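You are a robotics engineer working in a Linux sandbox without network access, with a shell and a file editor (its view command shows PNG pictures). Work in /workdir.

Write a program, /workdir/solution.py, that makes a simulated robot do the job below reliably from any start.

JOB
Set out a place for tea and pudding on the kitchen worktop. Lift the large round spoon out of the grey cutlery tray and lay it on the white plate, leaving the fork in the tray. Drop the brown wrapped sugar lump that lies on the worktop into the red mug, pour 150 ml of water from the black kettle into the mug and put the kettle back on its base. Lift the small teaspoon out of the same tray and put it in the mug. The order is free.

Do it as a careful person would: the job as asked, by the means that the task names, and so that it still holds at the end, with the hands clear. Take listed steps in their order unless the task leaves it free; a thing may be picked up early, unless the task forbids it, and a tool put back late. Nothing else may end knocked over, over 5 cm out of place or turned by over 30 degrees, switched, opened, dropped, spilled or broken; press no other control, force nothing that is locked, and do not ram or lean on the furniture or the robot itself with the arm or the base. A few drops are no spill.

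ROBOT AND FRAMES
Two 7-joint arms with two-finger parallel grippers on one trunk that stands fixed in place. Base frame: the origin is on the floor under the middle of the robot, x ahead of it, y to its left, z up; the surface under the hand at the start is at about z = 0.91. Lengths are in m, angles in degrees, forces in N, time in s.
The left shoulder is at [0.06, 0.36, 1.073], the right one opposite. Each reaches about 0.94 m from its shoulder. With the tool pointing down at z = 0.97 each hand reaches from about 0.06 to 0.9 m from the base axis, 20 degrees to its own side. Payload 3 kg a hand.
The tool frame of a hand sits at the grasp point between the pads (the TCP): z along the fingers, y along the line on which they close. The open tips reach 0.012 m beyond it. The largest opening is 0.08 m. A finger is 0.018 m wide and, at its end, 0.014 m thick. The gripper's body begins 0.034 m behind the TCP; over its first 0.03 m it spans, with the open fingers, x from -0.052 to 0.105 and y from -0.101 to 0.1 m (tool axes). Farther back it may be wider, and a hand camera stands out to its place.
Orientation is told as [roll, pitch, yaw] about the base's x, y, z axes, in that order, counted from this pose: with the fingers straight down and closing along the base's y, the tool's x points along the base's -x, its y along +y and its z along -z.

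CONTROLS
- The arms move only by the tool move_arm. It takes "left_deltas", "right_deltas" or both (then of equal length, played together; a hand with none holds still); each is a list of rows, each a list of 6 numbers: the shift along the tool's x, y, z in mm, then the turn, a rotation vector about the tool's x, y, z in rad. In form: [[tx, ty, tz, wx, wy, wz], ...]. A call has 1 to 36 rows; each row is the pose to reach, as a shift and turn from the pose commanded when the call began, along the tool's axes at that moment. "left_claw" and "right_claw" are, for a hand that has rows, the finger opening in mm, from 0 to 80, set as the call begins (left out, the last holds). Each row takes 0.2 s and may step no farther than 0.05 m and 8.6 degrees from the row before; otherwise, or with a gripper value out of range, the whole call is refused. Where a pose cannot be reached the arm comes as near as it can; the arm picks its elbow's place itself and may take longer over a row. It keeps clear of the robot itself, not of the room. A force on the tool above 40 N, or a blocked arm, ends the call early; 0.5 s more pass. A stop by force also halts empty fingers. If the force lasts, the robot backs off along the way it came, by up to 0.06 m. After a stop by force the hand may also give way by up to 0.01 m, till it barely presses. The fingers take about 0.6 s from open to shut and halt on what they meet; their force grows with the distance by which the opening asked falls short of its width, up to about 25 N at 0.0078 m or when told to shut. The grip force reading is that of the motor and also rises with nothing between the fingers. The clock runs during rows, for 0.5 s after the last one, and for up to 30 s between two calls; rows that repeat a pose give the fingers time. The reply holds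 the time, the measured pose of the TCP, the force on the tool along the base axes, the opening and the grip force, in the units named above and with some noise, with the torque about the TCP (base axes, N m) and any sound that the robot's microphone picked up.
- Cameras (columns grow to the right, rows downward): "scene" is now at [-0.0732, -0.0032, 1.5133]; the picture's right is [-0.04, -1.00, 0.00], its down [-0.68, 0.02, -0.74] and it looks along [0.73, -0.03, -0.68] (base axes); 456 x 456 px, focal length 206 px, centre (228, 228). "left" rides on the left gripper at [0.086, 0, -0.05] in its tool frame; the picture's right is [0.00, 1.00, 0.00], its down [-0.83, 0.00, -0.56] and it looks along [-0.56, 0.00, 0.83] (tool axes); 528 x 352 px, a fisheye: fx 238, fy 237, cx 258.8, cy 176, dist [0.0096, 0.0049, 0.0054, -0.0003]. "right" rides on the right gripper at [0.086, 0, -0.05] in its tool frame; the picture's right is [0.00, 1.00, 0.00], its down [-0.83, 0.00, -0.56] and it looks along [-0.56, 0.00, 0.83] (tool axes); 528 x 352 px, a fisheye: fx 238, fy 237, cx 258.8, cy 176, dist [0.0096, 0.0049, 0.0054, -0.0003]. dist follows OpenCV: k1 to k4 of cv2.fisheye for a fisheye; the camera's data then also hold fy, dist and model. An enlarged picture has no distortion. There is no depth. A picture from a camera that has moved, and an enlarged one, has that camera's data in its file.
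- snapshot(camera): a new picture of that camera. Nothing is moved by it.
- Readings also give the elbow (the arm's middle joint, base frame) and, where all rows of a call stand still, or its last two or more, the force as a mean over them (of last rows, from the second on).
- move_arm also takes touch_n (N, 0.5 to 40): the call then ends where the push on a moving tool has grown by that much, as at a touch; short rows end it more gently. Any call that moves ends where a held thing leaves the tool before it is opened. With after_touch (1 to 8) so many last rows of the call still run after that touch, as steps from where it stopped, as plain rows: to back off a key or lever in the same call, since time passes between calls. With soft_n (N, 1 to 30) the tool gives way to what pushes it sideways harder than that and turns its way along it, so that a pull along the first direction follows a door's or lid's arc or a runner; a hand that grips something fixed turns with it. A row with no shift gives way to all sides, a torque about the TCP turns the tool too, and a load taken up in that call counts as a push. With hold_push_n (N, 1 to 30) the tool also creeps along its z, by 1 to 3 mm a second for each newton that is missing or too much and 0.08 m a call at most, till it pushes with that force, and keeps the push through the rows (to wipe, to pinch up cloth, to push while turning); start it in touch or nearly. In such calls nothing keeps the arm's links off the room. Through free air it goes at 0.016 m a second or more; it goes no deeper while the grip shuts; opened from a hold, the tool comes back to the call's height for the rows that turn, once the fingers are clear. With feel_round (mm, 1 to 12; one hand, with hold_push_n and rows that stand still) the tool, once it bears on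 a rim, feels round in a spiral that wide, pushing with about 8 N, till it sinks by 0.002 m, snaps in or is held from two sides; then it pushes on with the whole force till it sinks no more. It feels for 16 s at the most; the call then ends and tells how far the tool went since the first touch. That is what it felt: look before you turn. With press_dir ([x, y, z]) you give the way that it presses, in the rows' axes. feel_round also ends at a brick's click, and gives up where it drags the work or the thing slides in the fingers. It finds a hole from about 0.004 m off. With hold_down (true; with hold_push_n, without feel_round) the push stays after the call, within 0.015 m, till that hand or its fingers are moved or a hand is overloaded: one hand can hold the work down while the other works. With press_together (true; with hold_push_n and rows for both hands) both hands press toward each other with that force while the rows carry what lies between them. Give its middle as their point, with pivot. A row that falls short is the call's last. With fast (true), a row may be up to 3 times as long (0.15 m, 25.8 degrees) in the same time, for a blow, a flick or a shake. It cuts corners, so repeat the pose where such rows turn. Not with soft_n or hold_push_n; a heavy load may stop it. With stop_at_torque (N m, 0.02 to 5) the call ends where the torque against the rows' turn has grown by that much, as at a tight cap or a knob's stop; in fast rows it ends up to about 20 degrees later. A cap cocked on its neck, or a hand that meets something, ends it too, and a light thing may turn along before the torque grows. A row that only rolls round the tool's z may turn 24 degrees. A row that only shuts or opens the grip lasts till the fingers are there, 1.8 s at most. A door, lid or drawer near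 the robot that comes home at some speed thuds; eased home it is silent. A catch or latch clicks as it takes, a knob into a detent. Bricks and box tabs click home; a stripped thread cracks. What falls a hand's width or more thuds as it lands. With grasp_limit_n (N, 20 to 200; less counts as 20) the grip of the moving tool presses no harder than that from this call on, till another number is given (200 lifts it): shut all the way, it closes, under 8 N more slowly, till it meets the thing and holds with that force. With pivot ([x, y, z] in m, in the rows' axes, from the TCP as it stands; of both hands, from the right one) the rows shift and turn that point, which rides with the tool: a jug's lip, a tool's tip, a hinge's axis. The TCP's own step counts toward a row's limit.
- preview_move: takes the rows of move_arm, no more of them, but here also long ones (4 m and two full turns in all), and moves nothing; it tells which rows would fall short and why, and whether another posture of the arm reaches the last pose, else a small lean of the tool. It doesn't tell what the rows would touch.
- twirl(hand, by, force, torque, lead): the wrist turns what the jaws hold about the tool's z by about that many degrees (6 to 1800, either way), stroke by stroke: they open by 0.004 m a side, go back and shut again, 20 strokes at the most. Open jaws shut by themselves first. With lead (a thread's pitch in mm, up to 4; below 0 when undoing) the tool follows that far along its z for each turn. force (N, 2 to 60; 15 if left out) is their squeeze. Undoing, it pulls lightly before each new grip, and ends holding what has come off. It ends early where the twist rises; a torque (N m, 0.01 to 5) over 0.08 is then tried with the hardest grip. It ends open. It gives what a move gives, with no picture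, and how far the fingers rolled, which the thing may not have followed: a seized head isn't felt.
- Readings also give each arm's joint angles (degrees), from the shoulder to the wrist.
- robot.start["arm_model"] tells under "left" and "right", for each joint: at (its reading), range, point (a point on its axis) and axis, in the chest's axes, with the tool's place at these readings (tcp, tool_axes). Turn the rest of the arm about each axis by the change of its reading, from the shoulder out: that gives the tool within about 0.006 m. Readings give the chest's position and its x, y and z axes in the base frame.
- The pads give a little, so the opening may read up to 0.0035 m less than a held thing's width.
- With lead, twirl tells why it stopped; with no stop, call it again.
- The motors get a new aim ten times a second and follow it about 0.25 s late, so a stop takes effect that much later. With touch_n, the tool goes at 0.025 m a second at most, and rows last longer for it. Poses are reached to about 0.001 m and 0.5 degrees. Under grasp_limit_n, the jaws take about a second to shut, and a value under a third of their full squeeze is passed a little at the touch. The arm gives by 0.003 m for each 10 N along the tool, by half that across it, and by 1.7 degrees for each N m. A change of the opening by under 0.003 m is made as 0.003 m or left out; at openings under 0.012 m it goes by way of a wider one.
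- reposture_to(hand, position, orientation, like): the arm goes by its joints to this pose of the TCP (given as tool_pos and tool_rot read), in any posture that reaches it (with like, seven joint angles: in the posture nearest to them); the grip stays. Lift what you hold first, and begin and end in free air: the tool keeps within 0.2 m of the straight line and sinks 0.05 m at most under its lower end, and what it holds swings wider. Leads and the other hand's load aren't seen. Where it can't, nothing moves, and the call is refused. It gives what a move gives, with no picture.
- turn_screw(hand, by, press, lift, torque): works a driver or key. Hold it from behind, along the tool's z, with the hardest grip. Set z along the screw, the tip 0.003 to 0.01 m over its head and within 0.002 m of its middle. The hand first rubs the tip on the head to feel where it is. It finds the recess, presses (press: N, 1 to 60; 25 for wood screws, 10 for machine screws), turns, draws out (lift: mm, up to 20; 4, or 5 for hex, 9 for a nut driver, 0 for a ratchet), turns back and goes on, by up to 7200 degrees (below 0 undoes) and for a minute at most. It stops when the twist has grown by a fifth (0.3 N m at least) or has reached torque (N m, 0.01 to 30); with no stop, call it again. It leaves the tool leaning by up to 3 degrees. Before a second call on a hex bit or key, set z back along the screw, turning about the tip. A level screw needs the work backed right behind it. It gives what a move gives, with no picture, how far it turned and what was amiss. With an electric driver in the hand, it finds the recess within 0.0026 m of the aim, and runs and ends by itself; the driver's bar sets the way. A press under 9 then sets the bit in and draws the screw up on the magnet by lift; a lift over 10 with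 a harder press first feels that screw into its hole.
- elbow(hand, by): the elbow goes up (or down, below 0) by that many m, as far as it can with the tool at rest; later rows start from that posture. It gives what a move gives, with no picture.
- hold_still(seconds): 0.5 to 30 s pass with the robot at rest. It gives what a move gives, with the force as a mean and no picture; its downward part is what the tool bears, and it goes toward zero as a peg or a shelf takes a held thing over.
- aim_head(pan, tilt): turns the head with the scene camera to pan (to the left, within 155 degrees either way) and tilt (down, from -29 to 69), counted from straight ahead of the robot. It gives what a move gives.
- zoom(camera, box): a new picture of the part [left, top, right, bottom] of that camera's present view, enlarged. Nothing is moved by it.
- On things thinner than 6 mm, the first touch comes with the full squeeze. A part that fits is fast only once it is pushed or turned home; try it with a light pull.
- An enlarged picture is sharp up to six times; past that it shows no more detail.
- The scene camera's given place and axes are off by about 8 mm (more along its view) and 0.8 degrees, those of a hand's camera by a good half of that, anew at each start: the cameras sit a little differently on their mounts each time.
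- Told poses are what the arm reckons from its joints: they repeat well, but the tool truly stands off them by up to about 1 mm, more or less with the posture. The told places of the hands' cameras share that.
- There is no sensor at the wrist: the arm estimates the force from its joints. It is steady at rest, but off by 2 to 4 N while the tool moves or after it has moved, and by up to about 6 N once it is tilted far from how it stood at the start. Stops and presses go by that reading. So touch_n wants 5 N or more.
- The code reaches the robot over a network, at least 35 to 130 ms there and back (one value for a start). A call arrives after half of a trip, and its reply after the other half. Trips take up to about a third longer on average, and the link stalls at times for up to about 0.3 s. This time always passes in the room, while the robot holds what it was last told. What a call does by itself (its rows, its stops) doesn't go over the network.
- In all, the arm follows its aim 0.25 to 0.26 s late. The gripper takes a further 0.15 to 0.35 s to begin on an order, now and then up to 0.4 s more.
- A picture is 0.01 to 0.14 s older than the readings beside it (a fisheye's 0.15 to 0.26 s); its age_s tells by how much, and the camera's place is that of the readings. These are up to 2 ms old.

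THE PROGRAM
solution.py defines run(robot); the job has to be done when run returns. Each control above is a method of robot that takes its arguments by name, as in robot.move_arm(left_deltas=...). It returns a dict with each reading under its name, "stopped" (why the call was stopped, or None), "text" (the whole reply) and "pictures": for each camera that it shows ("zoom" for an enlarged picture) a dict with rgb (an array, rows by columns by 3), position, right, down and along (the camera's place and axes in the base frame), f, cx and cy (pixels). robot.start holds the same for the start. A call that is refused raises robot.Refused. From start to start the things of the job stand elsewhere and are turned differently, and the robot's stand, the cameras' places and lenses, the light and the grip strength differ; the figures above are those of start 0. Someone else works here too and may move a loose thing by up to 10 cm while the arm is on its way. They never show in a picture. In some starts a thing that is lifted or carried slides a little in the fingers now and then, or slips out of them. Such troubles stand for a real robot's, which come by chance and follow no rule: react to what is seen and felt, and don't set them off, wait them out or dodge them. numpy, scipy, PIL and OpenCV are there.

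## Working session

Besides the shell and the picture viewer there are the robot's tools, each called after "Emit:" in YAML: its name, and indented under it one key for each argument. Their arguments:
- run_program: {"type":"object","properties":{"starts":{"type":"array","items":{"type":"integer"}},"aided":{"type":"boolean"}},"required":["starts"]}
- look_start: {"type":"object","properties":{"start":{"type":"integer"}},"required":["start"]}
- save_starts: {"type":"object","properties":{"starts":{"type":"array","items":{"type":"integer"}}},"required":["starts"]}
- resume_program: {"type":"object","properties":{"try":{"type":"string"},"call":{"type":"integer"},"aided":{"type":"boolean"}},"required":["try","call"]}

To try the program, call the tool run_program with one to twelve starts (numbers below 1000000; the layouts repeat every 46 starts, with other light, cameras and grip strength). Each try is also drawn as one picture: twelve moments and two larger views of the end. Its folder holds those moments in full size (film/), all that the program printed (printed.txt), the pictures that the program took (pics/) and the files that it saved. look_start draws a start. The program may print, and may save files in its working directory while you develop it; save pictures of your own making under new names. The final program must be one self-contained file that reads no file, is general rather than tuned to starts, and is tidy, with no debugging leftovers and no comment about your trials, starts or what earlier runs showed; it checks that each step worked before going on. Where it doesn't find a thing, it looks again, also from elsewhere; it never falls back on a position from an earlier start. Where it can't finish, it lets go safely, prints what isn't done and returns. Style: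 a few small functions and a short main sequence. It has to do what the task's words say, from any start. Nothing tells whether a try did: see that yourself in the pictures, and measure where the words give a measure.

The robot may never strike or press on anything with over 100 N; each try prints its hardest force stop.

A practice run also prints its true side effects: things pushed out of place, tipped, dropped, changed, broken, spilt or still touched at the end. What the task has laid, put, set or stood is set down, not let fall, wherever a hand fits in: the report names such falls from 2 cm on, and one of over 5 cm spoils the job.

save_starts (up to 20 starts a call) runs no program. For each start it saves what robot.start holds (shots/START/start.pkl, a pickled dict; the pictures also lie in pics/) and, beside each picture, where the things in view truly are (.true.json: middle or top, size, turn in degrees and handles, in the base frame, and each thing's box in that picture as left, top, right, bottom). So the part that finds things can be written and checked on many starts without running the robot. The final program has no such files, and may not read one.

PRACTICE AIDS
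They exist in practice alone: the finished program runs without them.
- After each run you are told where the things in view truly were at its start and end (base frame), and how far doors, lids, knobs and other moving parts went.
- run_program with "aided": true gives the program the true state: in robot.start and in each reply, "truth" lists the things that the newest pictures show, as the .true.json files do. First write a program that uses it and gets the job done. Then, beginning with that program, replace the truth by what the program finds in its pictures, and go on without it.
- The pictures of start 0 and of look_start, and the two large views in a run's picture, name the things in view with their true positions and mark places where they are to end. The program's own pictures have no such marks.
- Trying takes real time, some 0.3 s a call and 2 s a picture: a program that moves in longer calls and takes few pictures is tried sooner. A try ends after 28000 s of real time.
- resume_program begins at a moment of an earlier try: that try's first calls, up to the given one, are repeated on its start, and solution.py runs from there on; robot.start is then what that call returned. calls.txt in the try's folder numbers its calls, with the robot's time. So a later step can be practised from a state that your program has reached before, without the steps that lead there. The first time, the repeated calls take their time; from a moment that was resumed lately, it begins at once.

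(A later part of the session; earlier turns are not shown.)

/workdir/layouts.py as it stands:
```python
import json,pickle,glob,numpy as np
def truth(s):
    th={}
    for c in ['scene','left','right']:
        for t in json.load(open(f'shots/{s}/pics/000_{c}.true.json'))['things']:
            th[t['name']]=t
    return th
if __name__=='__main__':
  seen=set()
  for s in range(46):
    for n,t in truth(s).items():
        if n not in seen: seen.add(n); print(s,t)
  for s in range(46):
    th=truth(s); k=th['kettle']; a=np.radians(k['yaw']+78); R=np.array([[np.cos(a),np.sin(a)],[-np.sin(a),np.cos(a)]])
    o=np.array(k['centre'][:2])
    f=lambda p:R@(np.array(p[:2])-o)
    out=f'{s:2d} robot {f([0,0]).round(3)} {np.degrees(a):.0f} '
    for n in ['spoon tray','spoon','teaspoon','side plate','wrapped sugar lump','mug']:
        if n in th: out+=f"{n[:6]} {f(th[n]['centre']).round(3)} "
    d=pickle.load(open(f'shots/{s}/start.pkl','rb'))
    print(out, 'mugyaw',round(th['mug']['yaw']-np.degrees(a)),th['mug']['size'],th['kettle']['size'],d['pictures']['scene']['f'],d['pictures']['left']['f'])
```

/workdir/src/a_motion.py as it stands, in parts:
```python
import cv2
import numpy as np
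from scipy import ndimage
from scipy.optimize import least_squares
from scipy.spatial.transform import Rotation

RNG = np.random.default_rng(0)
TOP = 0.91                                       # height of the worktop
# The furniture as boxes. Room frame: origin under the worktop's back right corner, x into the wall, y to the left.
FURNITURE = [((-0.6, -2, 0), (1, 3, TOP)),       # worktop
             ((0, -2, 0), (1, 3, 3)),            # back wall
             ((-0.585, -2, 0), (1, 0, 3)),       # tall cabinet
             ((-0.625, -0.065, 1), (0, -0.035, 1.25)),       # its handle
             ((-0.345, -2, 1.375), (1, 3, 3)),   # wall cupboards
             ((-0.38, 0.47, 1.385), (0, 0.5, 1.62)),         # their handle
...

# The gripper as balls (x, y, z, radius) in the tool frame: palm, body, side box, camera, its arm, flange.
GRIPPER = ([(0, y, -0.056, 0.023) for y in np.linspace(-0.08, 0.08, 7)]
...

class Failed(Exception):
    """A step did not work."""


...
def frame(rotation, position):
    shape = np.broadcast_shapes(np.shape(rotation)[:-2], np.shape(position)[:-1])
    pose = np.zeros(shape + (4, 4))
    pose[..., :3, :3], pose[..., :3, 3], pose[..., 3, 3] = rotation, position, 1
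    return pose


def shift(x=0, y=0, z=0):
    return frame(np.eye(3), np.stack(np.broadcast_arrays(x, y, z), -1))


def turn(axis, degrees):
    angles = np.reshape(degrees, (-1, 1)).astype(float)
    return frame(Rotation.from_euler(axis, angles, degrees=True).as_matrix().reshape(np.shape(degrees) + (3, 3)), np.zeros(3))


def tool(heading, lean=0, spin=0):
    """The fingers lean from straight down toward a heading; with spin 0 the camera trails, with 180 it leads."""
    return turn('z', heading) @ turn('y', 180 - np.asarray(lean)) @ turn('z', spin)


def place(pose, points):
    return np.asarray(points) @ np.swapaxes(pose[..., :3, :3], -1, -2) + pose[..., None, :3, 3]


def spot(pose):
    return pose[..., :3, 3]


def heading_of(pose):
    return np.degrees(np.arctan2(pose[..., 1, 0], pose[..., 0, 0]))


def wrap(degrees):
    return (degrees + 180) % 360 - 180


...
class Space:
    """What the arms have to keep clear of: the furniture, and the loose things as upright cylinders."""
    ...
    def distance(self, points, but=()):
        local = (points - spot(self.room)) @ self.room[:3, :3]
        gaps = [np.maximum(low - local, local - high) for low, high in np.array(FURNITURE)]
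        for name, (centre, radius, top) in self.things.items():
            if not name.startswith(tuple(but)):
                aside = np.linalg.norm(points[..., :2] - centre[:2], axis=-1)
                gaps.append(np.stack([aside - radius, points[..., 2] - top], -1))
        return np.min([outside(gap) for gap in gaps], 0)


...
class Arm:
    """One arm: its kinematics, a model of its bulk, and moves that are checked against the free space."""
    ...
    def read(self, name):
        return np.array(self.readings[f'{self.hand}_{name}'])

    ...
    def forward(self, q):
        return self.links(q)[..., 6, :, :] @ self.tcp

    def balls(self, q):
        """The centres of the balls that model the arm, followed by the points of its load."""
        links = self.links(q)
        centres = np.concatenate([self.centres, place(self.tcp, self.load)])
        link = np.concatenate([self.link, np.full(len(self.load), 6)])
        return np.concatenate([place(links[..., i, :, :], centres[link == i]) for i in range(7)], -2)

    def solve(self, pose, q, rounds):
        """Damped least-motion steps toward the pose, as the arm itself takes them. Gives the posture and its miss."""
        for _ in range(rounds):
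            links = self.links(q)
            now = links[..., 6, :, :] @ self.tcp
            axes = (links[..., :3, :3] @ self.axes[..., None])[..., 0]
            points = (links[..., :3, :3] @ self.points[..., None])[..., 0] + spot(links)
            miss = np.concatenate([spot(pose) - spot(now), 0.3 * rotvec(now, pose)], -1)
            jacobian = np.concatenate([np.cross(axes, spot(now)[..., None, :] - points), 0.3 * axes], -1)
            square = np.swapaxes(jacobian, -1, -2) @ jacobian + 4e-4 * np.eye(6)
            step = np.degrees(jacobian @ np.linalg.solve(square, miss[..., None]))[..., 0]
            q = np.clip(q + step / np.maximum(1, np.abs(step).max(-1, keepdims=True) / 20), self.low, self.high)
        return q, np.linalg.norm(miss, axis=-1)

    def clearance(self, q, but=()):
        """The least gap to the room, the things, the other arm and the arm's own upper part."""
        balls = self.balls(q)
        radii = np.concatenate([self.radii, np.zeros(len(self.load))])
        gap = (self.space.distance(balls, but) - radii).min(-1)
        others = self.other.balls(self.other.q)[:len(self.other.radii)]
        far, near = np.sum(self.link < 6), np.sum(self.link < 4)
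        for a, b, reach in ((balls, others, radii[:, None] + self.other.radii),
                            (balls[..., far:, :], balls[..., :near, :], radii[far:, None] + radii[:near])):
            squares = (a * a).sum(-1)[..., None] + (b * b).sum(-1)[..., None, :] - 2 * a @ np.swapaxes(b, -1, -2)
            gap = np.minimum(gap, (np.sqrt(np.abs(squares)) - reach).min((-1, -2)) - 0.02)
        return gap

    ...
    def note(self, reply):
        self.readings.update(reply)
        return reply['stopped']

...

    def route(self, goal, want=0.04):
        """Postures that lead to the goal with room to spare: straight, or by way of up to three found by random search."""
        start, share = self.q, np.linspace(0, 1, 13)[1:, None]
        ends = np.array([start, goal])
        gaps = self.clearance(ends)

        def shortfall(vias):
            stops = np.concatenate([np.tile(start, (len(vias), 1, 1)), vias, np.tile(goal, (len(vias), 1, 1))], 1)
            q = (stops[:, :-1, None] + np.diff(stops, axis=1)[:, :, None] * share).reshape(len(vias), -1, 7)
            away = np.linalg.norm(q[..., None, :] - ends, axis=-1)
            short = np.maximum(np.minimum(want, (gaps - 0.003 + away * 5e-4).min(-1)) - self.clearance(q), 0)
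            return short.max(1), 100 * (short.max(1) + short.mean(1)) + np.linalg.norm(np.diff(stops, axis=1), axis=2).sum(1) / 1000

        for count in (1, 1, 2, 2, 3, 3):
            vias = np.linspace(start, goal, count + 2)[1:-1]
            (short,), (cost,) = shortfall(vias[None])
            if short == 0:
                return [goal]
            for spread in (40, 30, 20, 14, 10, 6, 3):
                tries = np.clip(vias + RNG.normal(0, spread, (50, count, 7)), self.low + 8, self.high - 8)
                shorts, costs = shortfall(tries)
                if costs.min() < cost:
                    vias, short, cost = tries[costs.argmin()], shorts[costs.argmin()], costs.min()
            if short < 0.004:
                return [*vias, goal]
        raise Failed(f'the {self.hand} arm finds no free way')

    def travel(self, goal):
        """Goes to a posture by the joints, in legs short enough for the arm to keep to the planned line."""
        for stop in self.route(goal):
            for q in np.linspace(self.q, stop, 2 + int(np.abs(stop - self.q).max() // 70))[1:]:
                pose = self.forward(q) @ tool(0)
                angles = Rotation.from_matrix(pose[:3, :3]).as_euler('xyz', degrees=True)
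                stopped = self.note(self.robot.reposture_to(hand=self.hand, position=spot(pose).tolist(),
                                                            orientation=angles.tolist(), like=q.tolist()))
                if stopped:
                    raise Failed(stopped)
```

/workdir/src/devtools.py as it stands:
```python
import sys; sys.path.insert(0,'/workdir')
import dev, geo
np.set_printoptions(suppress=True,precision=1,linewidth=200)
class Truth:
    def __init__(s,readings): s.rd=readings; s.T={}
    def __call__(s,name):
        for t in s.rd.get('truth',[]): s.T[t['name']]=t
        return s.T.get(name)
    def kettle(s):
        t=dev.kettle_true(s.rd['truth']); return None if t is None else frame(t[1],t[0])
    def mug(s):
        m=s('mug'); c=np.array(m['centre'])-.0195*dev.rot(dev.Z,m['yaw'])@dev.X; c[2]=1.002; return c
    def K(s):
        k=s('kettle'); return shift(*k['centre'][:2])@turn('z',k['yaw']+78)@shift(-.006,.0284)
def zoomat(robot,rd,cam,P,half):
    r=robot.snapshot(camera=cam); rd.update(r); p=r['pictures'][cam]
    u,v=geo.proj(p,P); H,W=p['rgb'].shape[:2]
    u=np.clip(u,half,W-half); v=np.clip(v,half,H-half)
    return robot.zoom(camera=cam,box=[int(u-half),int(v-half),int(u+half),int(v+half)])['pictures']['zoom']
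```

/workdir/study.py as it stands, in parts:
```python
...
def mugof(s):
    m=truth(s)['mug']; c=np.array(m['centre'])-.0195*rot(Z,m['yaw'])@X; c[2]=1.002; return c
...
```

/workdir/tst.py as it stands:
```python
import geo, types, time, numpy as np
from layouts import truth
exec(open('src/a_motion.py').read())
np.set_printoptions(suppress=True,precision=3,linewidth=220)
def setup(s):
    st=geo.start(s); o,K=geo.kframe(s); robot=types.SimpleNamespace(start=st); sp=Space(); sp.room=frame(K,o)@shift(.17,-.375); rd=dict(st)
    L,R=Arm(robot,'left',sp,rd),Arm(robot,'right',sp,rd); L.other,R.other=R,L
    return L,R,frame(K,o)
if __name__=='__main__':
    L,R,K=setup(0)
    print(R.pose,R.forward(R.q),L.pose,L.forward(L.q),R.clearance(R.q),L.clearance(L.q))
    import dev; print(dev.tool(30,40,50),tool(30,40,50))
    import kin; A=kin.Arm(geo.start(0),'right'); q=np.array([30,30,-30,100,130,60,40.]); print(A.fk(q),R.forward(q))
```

View /workdir/mine/m.png

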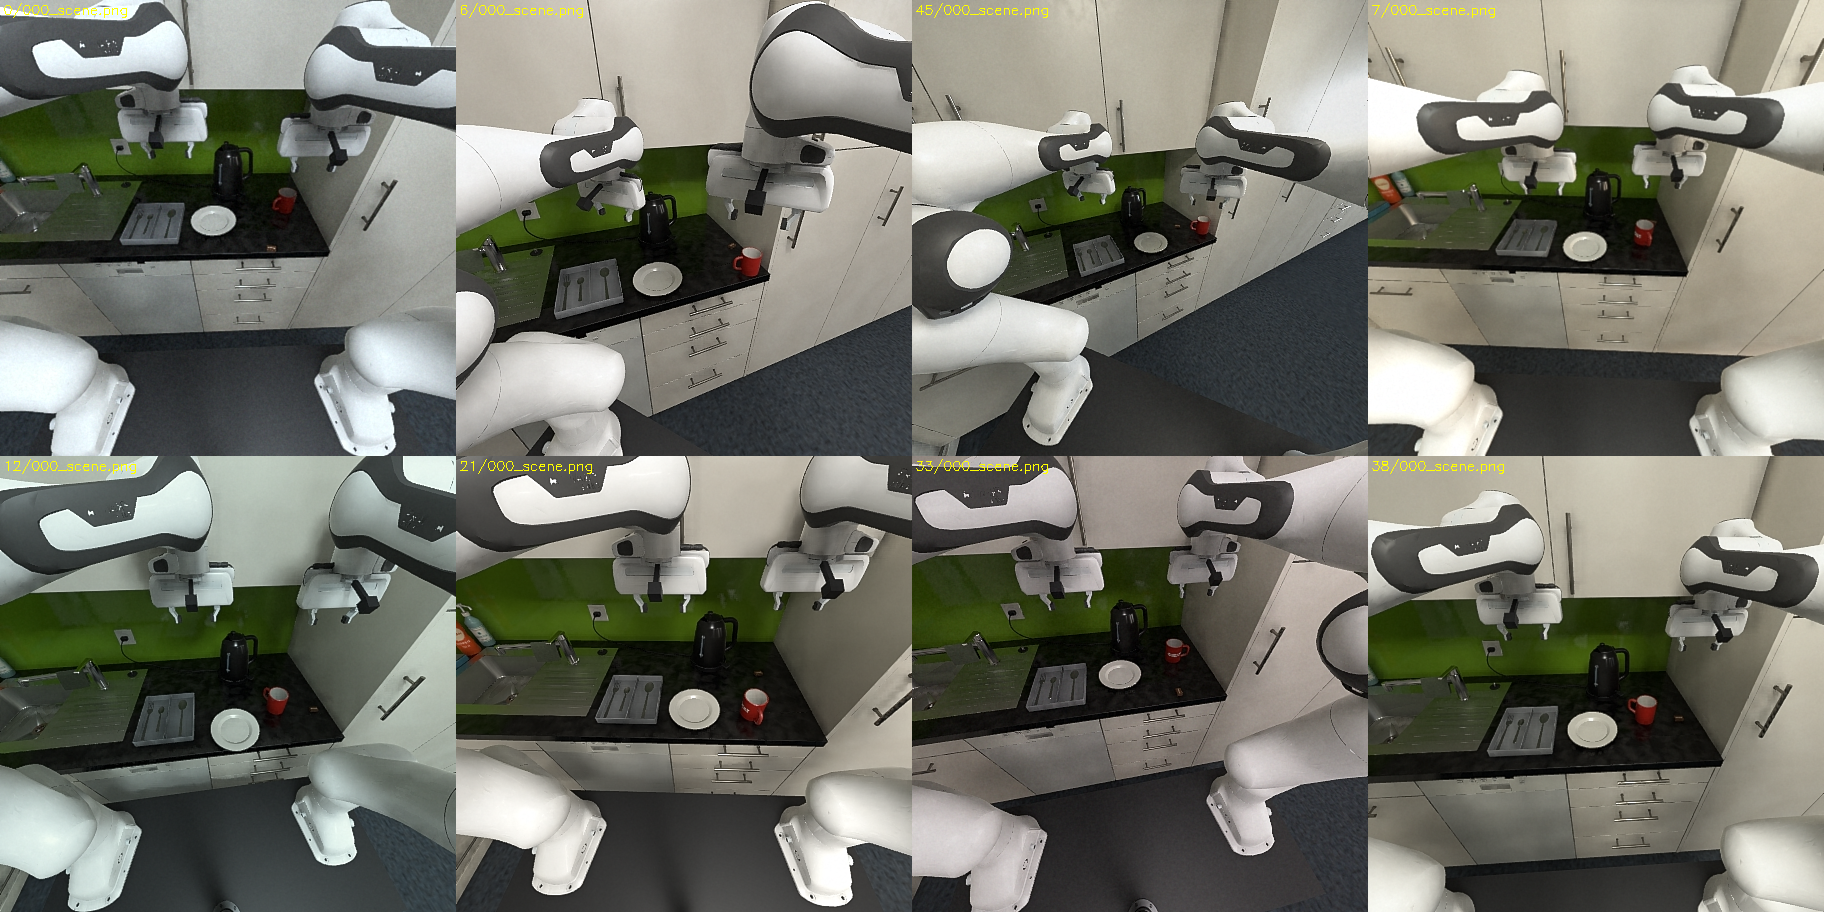

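View /workdir/mine/m2.png

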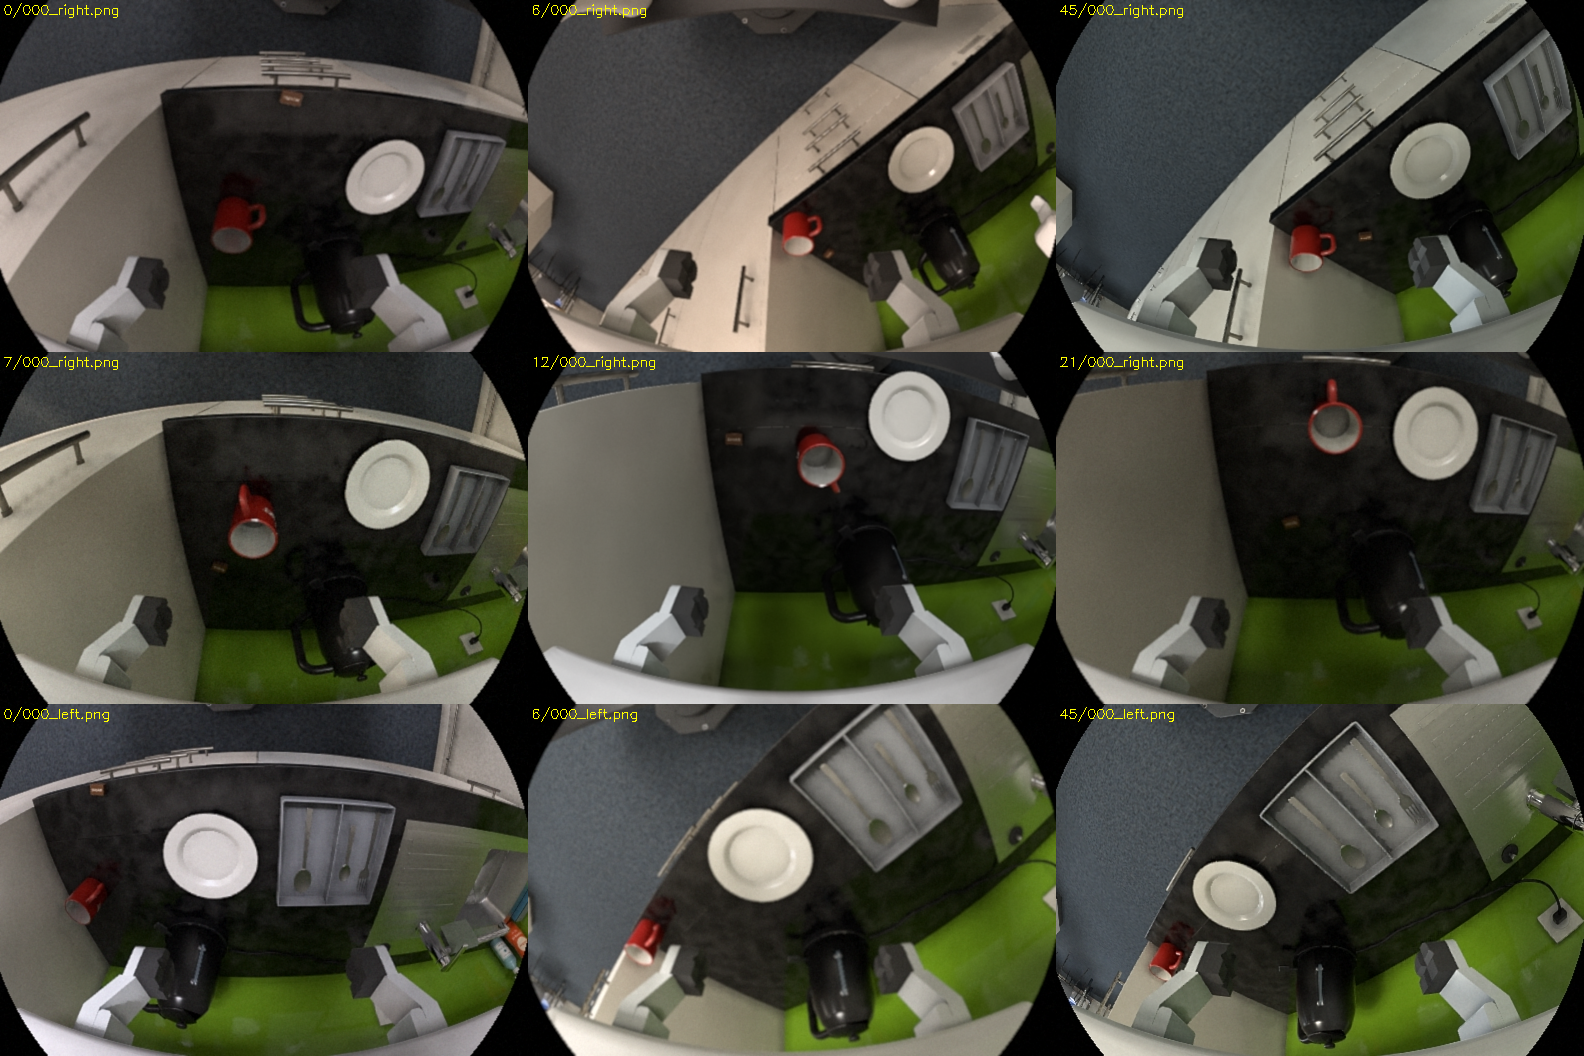

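```bash
cd /workdir && cp -r src src_old && python3 - <<'EOF'
s=open('src/a_motion.py').read()
s=s.replace('''import cv2
import numpy as np
from scipy import ndimage
from scipy.optimize import least_squares
from scipy.spatial.transform import Rotation
''','''from collections import namedtuple

import cv2
import numpy as np
from scipy import ndimage
from scipy.spatial.transform import Rotation
''')
a=s.index('FURNITURE = ['); b=s.index('# The gripper as balls')
s=s[:a]+'''FURNITURE = {'worktop': ((-0.6, -2, 0), (1, 3, TOP)),
             'back wall': ((0, -2, 0), (1, 3, 3)),
             'cabinet': ((-0.585, -2, 0), (1, 0, 3)),
             'cabinet handle': ((-0.625, -0.065, 1), (0, -0.035, 1.25)),
             'cupboards': ((-0.345, -2, 1.375), (1, 3, 3)),
             'cupboard handle': ((-0.38, 0.47, 1.385), (0, 0.5, 1.62)),
             'tap': ((-0.3, 0.95, 0), (1, 3, 1.25))}

'''+s[b:]
s=s.replace('''class Failed(Exception):
    """A step did not work."""
''','''# Poses of the tool, one array of candidates for each stop. The load (points in the tool frame) is
# carried from the stop numbered `taken` on.
Path = namedtuple('Path', 'poses cost load taken', defaults=(0, None, 0))


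class Failed(Exception):
    """A step did not work."""


def search(score, low, high, count=200, rounds=20, first=1000):
    """Evolves values between low and high toward the highest score. Gives the best values and their score."""
    values = RNG.uniform(low, high, (first, len(low)))
    best, scores = values[:0], []
    for _ in range(rounds):
        scores = np.concatenate([scores, score(values)])
        order = np.argsort(-scores)[:count // 5]
        best, scores = np.vstack([best, values])[order], scores[order]
        a, b, c = best[RNG.integers(len(best), size=(3, count))]
        values = np.clip(a + RNG.uniform(0.05, 0.8, (count, 1)) * (b - c), low, high)
    return best[0], scores[0]
''')
s=s.replace('''        gaps = [np.maximum(low - local, local - high) for low, high in np.array(FURNITURE)]
''','''        gaps = [np.maximum(low - local, local - high) for name, (low, high) in FURNITURE.items() if name not in but]
''')
a=s.index('    def balls(self'); b=s.index('    def solve(self')
s=s[:a]+'''    def balls(self, q):
        links = self.links(q)
        return np.concatenate([place(links[..., i, :, :], self.centres[self.link == i]) for i in range(7)], -2)

'''+s[b:]
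a=s.index('    def clearance(self'); b=s.index('    # moves')
s=s[:a]+'''    def clearance(self, q, but=(), load=None):
        """The least gap of the arm and its load to the room, the things, the other arm and the arm's own upper part."""
        load = self.load if load is None else load
        balls = np.concatenate([self.balls(q), place(self.forward(q), load)], -2)
        radii = np.concatenate([self.radii, np.zeros(load.shape[-2])])
        moving, far, near = np.sum(self.link < 2), np.sum(self.link < 6), np.sum(self.link < 4)
        gap = (self.space.distance(balls, but) - radii)[..., moving:].min(-1)
        for a, b, reach in ((balls, self.other.balls(self.other.q), radii[:, None] + self.other.radii),
                            (balls[..., far:, :], balls[..., :near, :], radii[far:, None] + radii[:near])):
            squares = (a * a).sum(-1)[..., None] + (b * b).sum(-1)[..., None, :] - 2 * a @ np.swapaxes(b, -1, -2)
            gap = np.minimum(gap, (np.sqrt(np.abs(squares)) - reach).min((-1, -2)) - 0.02)
        return gap

    def rate(self, path, q, but=()):
        """Plays candidate paths through. The merit grows with clearance and joint slack, and is below 0 where they fail."""
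        ease, fault, travel = [], 0, 0
        for i, pose in enumerate(path.poses):
            last, (q, miss) = q, self.solve(pose, q, 4)
            gap = self.clearance(q, but, path.load if i >= path.taken else None)
            slack = np.minimum(q - self.low, self.high - q - (0, 0, 0, 3, 0, 0, 0)).min(-1) / 1000
            ease.append([np.minimum(gap, 0.04), np.minimum(slack, 0.02)])
            fault = np.maximum(fault, np.maximum.reduce([0.004 - gap, 0.004 - slack, miss - 0.002]))
            travel = travel + np.linalg.norm(q - last, axis=-1)
        merit = 1 + 5 * (np.min(ease, 0) + np.mean(ease, 0) / 2).sum(0) - path.cost - travel * 1e-4
        return np.where(fault > 0, -fault, merit)

    def plan(self, path, bounds=(), onward=False, but=(), effort=1):
        """Searches a family of paths, begun in any elbow-up posture or onward from the present one.
        Gives the merit, the path's values and its first posture."""
        postures = [self.q] * 2 if onward else [(-60, -40, -110, 30, -155, -20, -200), (130, 70, 110, 160, 155, 120, 110)]
        low, high = np.hstack([np.reshape(bounds, (-1, 2)).T, postures])

        def score(values):
            candidates = path(*values.T[:-7])
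            q = values[:, -7:]
            if not onward:
                q[:] = self.solve(candidates.poses[0], q, 16)[0]
            return self.rate(candidates, q, but) - np.linalg.norm(q - self.q, axis=1) * 1.5e-4

        best, merit = search(score, low, high, 100, int(7 * effort), int(400 * effort))
        return merit, best[:-7], best[-7:]

'''+s[b:]
a=s.index('    def route(self'); b=s.index('    def travel(self')
s=s[:a]+'''    def route(self, goal):
        """Postures that lead to the goal with room to spare: straight, or by way of up to three others."""
        start, share = self.q, np.linspace(0, 1, 13)[1:, None]
        ends = np.array([start, goal])
        gaps = self.clearance(ends)

        def score(vias):
            stops = np.hstack([np.tile(start, (len(vias), 1)), vias, np.tile(goal, (len(vias), 1))]).reshape(len(vias), -1, 7)
            legs = np.diff(stops, axis=1)
            q = (stops[:, :-1, None] + legs[:, :, None] * share).reshape(len(vias), -1, 7)
            wanted = np.minimum(0.04, (gaps - 0.003 + np.linalg.norm(q[..., None, :] - ends, axis=-1) * 5e-4).min(-1))
            short = np.maximum(wanted - self.clearance(q) - 0.004, 0)
            return np.where(short.any(1), -short.max(1) - short.mean(1), 1 / (1 + np.linalg.norm(legs, axis=2).sum(1)))

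        if score(np.zeros((1, 0))) > 0:
            return [goal]
        for count, spread in ((1, 40), (1, 80), (2, 50), (2, 90), (3, 60), (3, 90)):
            line = np.linspace(start, goal, count + 2)[1:-1]
            low, high = (np.clip(line + side * spread, self.low + 8, self.high - 8).ravel() for side in (-1, 1))
            vias, merit = search(score, low, high, 50, 12, 150)
            if merit > 0:
                return [*vias.reshape(-1, 7), goal]
        raise Failed(f'the {self.hand} arm finds no free way')

'''+s[b:]
open('src/a_motion.py','w').write(s)
EOF
cat > src/kdev.py <<'EOF'
LIP = np.array([-0.06, 0, 0.196])
KETTLE_HULL = np.array([(r * np.cos(a), r * np.sin(a), z) for r, z in ((0.076, 0), (0.074, 0.075), (0.071, 0.15), (0.052, 0.208))
                        for a in np.radians(np.arange(0, 360, 45))] + [(-0.009, 0, 0.242), (0.056, -0.098, 0.022)])
CAMERA = shift(0.086, 0, -0.05) @ turn('y', -34)
inv=np.linalg.inv
def viewing(point, heading, lean, spin, distance):
    return shift(*point) @ tool(heading, lean, spin) @ shift(z=-distance) @ inv(CAMERA)
def pinch(aside, dip, spin):
    return shift(0.108, 0, 0.18) @ tool(180, 52) @ turn('x', aside) @ turn('y', dip) @ turn('z', spin)
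def cage(aside, height=0.124, lean=87):
    return shift(0.1165, 0, height) @ tool(180 - aside, lean, 180) @ shift(z=0.021)
def pouring(mug, heading, tilt):
    back, up = np.interp(tilt, [45, 70], [0.06, 0.015]), np.interp(tilt, [45, 70, 85], [0.13, 0.06, 0.035])
    return shift(*mug) @ turn('z', heading + 180) @ shift(back, 0, up) @ turn('y', -tilt) @ shift(*-LIP)
def carry(kettle, mug, heading, bow):
    raised, over = shift(z=0.05) @ kettle, pouring(mug, heading, 45)
    start, change = heading_of(kettle), wrap(heading + 180 - heading_of(kettle))
    a, b = (place(pose, [LIP])[..., 0, :] for pose in (raised, over))
    return [frame(np.eye(3), a + (b - a) * u + bow * np.sin(np.pi * u)) @ turn('z', start + change * u) @ turn('y', -45 * u * u) @ shift(*-LIP) for u in np.linspace(0, 1, 10)]
def park(arm):
    side = 1 if arm.hand == 'left' else -1
    path = lambda x, y, z, h: Path([shift(x, side * y, z) @ tool(h)], x - y)
    return arm.plan(path, [(0.05, 0.35), (0.4, 0.6), (1.15, 1.3), (-40, 40)])
def pour_plan(arm, stand, mug):
    def path(azimuth, aside, heading, *bow):
        kettle = stand @ turn('z', azimuth)
        grip, held, tipped = cage(aside), cage(aside, 0.15, 91), cage(aside, 0.145, 83)
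        poses = [kettle @ grip @ shift(z=-0.07), kettle @ grip] + [p @ held for p in carry(kettle, mug, heading, np.stack(bow, -1))]
        poses += [pouring(mug, heading, t) @ tipped for t in (57, 70, 80, 90, 103)]
        return Path(poses, 0, place(inv(held), KETTLE_HULL), 2)
    return arm.plan(path, [(90, 300), (-37, 37), (-180, 60), (-0.15, 0.05), (-0.1, 0.1), (0, 0.06)], but=['kettle'], effort=2)
EOF
cat > study7.py <<'EOF'
from tst import *
import sys, study
exec(open('src/kdev.py').read())
np.set_printoptions(precision=2)
for s in map(int,sys.argv[1:]):
    L,R,K=setup(s); mug=study.mugof(s); mug=np.array([*mug[:2],1.002]); sp=L.space
    sp.things={'mug':(mug,.04,.99),'mug handle':(mug,.07,.98)}
    out=f'{s:2d} mug {place(inv(K),[mug])[0][:2]}'
    for A in (R,L):
        t=time.time(); rd=dict(A.readings)
        m,v,q=park(A.other); A.readings[A.other.hand+'_joint angles']=q
        m,v,q=pour_plan(A,K@shift(z=.926),mug)
        out+=f' | {A.hand} {m:.2f} {v[:3].round()} q {q.round()} {time.time()-t:.0f}s'
        A.readings.update(rd)
    print(out,flush=True)
EOF
grep -n "def mugof" -A4 study.py; export OMP_NUM_THREADS=1; (python3 study7.py $(seq 0 22) > mine/s7a.txt 2>&1 & python3 study7.py $(seq 23 45) > mine/s7b.txt 2>&1; wait); cat mine/s7a.txt mine/s7b.txt | sed 's/  */ /g; s/\. / /g'
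```

```text
13:def mugof(s):
14-    m=truth(s)['mug']; c=np.array(m['centre'])-.0195*rot(Z,m['yaw'])@X; c[2]=1.002; return c
15-def sols(A,p,Q,n=40):
16-    q,e=A.ik(p,Q,rng.uniform(A.lo,A.hi,(n,7)),iters=40,margin=8); return q[e<1e-3]
17-def score(A,q,o,K):
 0 mug [-0.17 -0.26] | right 1.24 [128 -37 -85.] q [ 87 67 -73 88 -53 24 -59.] 3s | left -0.06 [ 90 -37 -128.] q [ 7 35 5 90 119 49 44.] 3s
 1 mug [-0.2 -0.13] | right 1.34 [123 -37 -88.] q [ 66 22 -17 114 -98 70 -43.] 3s | left 1.28 [166 -37 -78.] q [ 62 23 -4 111 -93 81 -46.] 3s
 2 mug [-0.17 -0.22] | right 1.25 [123 -37 -72.] q [ 72 42 -48 95 -91 42 -43.] 3s | left -0.12 [218 37 25.] q [ 29 53 31 70 -128 64 -63.] 3s
 3 mug [-0.15 -0.3 ] | right -0.04 [ 138 -37 -105.] q [ 75 52 -47 79 -85 35 -49.] 3s | left -0.05 [ 97 -37 -107.] q [ 13 29 -11 102 125 56 42.] 3s
 4 mug [-0.25 -0.13] | right 1.41 [121 -23 -72.] q [ 60 31 -16 100 -87 76 -50.] 4s | left 1.31 [195 34 27.] q [ 97 39 -58 104 -130 28 -9.] 3s
 5 mug [-0.21 -0.32] | right -0.05 [ 101 -37 -117.] q [ 36 21 -7 114 -100 73 -44.] 3s | left -0.27 [ 91 -37 -122.] q [ 13 50 38 71 145 19 4.] 3s
 6 mug [-0.38 -0.3 ] | right -0.18 [186 26 29.] q [ 81 89 -86 46 -0 9 -93.] 3s | left 1.26 [231 37 19.] q [ 41 31 -39 107 -92 57 -44.] 3s
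 7 mug [-0.24 -0.21] | right 1.40 [145 -30 -77.] q [ 46 42 -10 81 -112 47 -48.] 3s | left 1.29 [214 36 20.] q [ 7 40 35 92 -140 55 -50.] 3s
 8 mug [-0.18 -0.28] | right -0.02 [ 123 -37 -100.] q [ 48 37 -2 89 -101 68 -52.] 3s | left -0.06 [225 37 18.] q [ 47 35 1 92 -110 61 -49.] 3s
 9 mug [-0.37 -0.14] | right 1.41 [130 6 -83.] q [ 40 20 2 115 -83 94 -44.] 3s | left 1.13 [ 92 -35 -133.] q [ 69 35 -37 100 157 43 37.] 3s
10 mug [-0.11 -0.24] | right -0.03 [123 -37 -89.] q [ 59 46 -24 78 -89 56 -55.] 3s | left -0.09 [ 91 -37 -122.] q [-22 44 45 89 105 32 35.] 3s
11 mug [-0.34 -0.27] | right 1.38 [201 36 -14.] q [ 54 23 -22 112 -114 54 -37.] 3s | left 1.29 [224 32 6.] q [ 9 58 56 82 -139 84 -67.] 3s
12 mug [-0.26 -0.15] | right 1.41 [120 -21 -71.] q [ 52 23 4 112 -86 91 -46.] 3s | left 1.36 [158 -37 -89.] q [ 1 50 75 118 -129 115 -56.] 3s
13 mug [-0.35 -0.16] | right 1.41 [136 9 -83.] q [ 51 26 -11 107 -82 88 -48.] 3s | left -0.04 [ 99 -31 -129.] q [ 8 33 29 96 149 32 11.] 3s
14 mug [-0.39 -0.11] | right 1.41 [152 20 -49.] q [ 49 28 -1 103 -84 92 -48.] 3s | left 1.37 [151 -37 -83.] q [ 59 23 -10 110 -108 63 -42.] 3s
15 mug [-0.18 -0.09] | right 1.26 [117 -37 -77.] q [ 80 48 -50 90 -72 50 -54.] 3s | left 1.28 [ 90 -37 -89.] q [-111 -54 113 104 152 73 63.] 3s
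16 mug [-0.19 -0.2 ] | right 1.29 [136 -37 -85.] q [ 67 50 -34 75 -88 43 -53.] 3s | left 1.35 [ 90 -36 -95.] q [ 48 53 -62 98 142 84 63.] 3s
17 mug [-0.28 -0.34] | right -0.05 [162 37 -19.] q [ 38 20 3 115 -85 92 -44.] 3s | left -0.17 [ 103 -37 -145.] q [ 38 28 -4 99 164 34 9.] 3s
18 mug [-0.34 -0.14] | right 1.41 [159 12 -65.] q [ 48 40 -3 85 -92 78 -55.] 3s | left 1.40 [ 94 -35 -107.] q [-33 54 63 90 97 21 30.] 3s
19 mug [-0.17 -0.19] | right 1.25 [129 -37 -72.] q [ 43 38 -3 88 -108 59 -50.] 3s | left -0.04 [223 34 31.] q [ 61 44 -24 81 -96 49 -51.] 3s
20 mug [-0.22 -0.28] | right 1.22 [ 138 -37 -106.] q [ 50 37 -11 89 -112 50 -45.] 3s | left -0.04 [ 95 -34 -109.] q [ 16 32 -12 97 123 58 46.] 3s
21 mug [-0.32 -0.14] | right 1.41 [127 -22 -73.] q [ 53 27 1 105 -91 85 -48.] 3s | left 1.40 [156 -36 -61.] q [ 51 16 4 121 -106 73 -41.] 3s
22 mug [-0.37 -0.28] | right 1.41 [171 36 -33.] q [ 44 33 3 96 -88 91 -51.] 3s | left 1.13 [ 92 -31 -126.] q [ 35 32 -24 101 129 60 46.] 3s
23 mug [-0.29 -0.28] | right 1.28 [159 2 -43.] q [ 49 46 -8 75 -95 64 -57.] 3s | left 1.25 [ 90 -37 -114.] q [ 43 58 -57 82 144 74 67.] 3s
24 mug [-0.33 -0.09] | right 1.41 [146 9 -53.] q [ 56 40 -11 86 -81 85 -55.] 3s | left 1.27 [191 27 -23.] q [ 26 24 18 109 -143 49 -33.] 3s
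25 mug [-0.11 -0.3 ] | right -0.04 [142 -36 -94.] q [ 58 41 -19 83 -107 45 -47.] 3s | left -0.07 [ 98 -37 -123.] q [-17 30 25 101 118 44 35.] 3s
26 mug [-0.22 -0.09] | right 1.39 [121 -37 -85.] q [-98 -68 113 78 -45 36 -67.] 3s | left 1.20 [223 33 35.] q [ 86 65 -69 83 -56 26 -58.] 3s
27 mug [-0.26 -0.09] | right 1.41 [117 -25 -71.] q [ 58 34 -6 94 -84 88 -52.] 4s | left 1.40 [154 -31 -43.] q [ 64 12 -13 126 -113 64 -36.] 3s
28 mug [-0.19 -0.11] | right 1.27 [124 -37 -79.] q [ 40 43 4 80 -105 67 -56.] 3s | left 1.23 [212 36 42.] q [ 63 36 -29 94 -120 38 -33.] 3s
29 mug [-0.35 -0.14] | right 1.41 [142 -7 -61.] q [ 58 32 -15 98 -90 72 -50.] 3s | left 1.40 [ 91 -17 -112.] q [ 54 56 -61 93 139 92 65.] 3s
30 mug [-0.35 -0.33] | right -0.04 [190 34 -39.] q [ 28 39 23 90 -110 81 -55.] 3s | left -0.04 [211 30 -26.] q [ 29 24 7 108 -132 51 -36.] 3s
31 mug [-0.19 -0.32] | right -0.06 [ 109 -37 -116.] q [ 3 16 45 127 -102 91 -42.] 3s | left -0.15 [199 36 9.] q [ 45 30 20 103 -125 61 -45.] 3s
32 mug [-0.34 -0.25] | right 1.41 [164 12 -48.] q [ 30 24 15 111 -105 79 -46.] 3s | left 1.32 [201 35 13.] q [ 16 29 30 106 -142 52 -40.] 3s
33 mug [-0.15 -0.22] | right 1.24 [125 -36 -69.] q [ 65 33 -28 99 -97 57 -46.] 3s | left -0.06 [216 37 33.] q [ 42 34 7 93 -119 57 -47.] 3s
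34 mug [-0.21 -0.14] | right 1.38 [125 -37 -87.] q [ 61 51 -25 70 -84 55 -59.] 3s | left 1.36 [109 -37 -95.] q [-31 35 51 103 146 30 2.] 3s
35 mug [-0.26 -0.29] | right 1.15 [188 37 4.] q [ 44 29 -4 102 -100 71 -48.] 3s | left -0.05 [224 36 16.] q [ 32 42 17 83 -118 64 -55.] 3s
36 mug [-0.23 -0.33] | right -0.06 [144 36 3.] q [ 51 41 -22 86 -67 94 -56.] 3s | left -0.25 [207 37 22.] q [ 68 65 -31 48 -79 37 -65.] 3s
37 mug [-0.23 -0.1 ] | right 1.41 [126 -34 -66.] q [ 81 70 -66 71 -41 39 -71.] 3s | left 1.39 [ 91 -26 -89.] q [-134 -58 118 90 141 90 66.] 3s
38 mug [-0.21 -0.15] | right 1.38 [113 -37 -87.] q [ 69 45 -35 84 -77 60 -56.] 3s | left -0.03 [227 28 33.] q [ 56 52 -4 65 -92 72 -63.] 3s
39 mug [-0.18 -0.14] | right 1.25 [125 -37 -75.] q [ 62 45 -29 82 -90 52 -52.] 3s | left -0.03 [ 90 -34 -97.] q [ 51 51 -55 93 141 74 62.] 3s
40 mug [-0.22 -0.12] | right 1.41 [110 -37 -87.] q [ 52 32 0 97 -91 84 -51.] 3s | left 1.36 [148 -37 -81.] q [ -23 48 82 131 -141 98 -58.] 3s
41 mug [-0.22 -0.12] | right 1.40 [154 -37 -71.] q [ 51 28 -17 101 -138 39 -25.] 3s | left 1.28 [204 36 30.] q [ 74 32 -46 104 -144 32 -7.] 3s
42 mug [-0.27 -0.32] | right -0.04 [174 36 -11.] q [ 36 9 10 131 -90 88 -40.] 3s | left -0.10 [209 37 10.] q [ 72 33 -17 96 -109 52 -43.] 3s
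43 mug [-0.23 -0.2 ] | right 1.41 [131 -32 -84.] q [ 67 50 -35 76 -81 50 -57.] 3s | left 1.37 [ 95 -36 -100.] q [ 56 50 -62 102 146 74 61.] 3s
44 mug [-0.21 -0.16] | right 1.35 [128 -37 -87.] q [-99 -63 118 77 -57 34 -61.] 3s | left 1.23 [225 36 32.] q [ 50 36 -12 90 -109 53 -47.] 3s
45 mug [-0.33 -0.34] | right -0.16 [178 29 50.] q [ 71 89 -86 46 0 11 -93.] 3s | left -0.10 [ 90 -37 -104.] q [-18 23 1 108 143 44 27.] 3s
```

```bash
cd /workdir && cat > src/exp2.py <<'EOF'
def run(robot):
    rd=dict(robot.start); sp=Space(); T=Truth(rd); K=T.K(); sp.room=K@shift(.17,-.375)
    L,R=Arm(robot,'left',sp,rd),Arm(robot,'right',sp,rd); L.other,R.other=R,L
    mug=T.mug(); k=K@shift(z=.926)@turn('z',-78); y0=heading_of(K)
    sp.things={'kettle':(spot(K),.075,1.17),'low':(spot(K@shift(-.25,0.15)),.3,.95),'mug':(mug,.07,1.002),'kettle handle':(spot(k@shift(.105)),.02,1.14)}
    def home(A): m,v,q=park(A); A.travel(q)
    def look(A,tag,P,h,l,s,d,half=70):
        m,v,q=A.plan(lambda *v: Path([viewing(P,*v)],abs(v[2]-np.mean(s))*1e-4),[np.array(h)+y0,l,s,d])
        if m<1.2: print('LOOK',tag,'no',m); return
        A.travel(q); A.note(robot.hold_still(seconds=.5)); zoomat(robot,rd,A.hand,P,half); print('LOOK',tag,A.hand,rd['t'],round(m,2),v)
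    home(L); home(R)
    zoomat(robot,rd,'scene',spot(K@shift(-.1,0,.95)),110)
    plate=np.array(T('side plate')['centre']); A=R if abs(y0)<10 else L
    for h in (0,90,-90,180): look(A,'plate',plate,(h-15,h+15),(0,12),(0,0),(.22,.26),125)
    kc=spot(k@shift(.02,0,.14))
    for h in (-25,10,45): look(A,'kettle',kc,(h-8,h+8),(70,85),(-180,180),(.25,.32),125)
    look(A,'kettle top',kc,(-20,20),(35,45),(-180,180),(.25,.32),125)
    if A is L: home(L)
    look(R,'mug',mug,(-180,180),(0,25),(-180,180),(.18,.24),75)
    look(R,'sugar',np.array(T('wrapped sugar lump')['centre']),(-180,180),(0,35),(-180,180),(.16,.2),50)
    home(R)
    for n in ('spoon','teaspoon'): look(L,n,np.array(T(n)['centre']),(-10,10),(0,10),(0,0),(.2,.22),125)
    look(L,'tray',np.array(T('spoon tray')['centre']),(170,190),(25,35),(0,0),(.22,.25),125)
    import pickle; pickle.dump(T.T,open('truth.pkl','wb'))
EOF
cat src/a_motion.py src/kdev.py src/devtools.py src/exp2.py > solution.py
```

```text
(no output)
```

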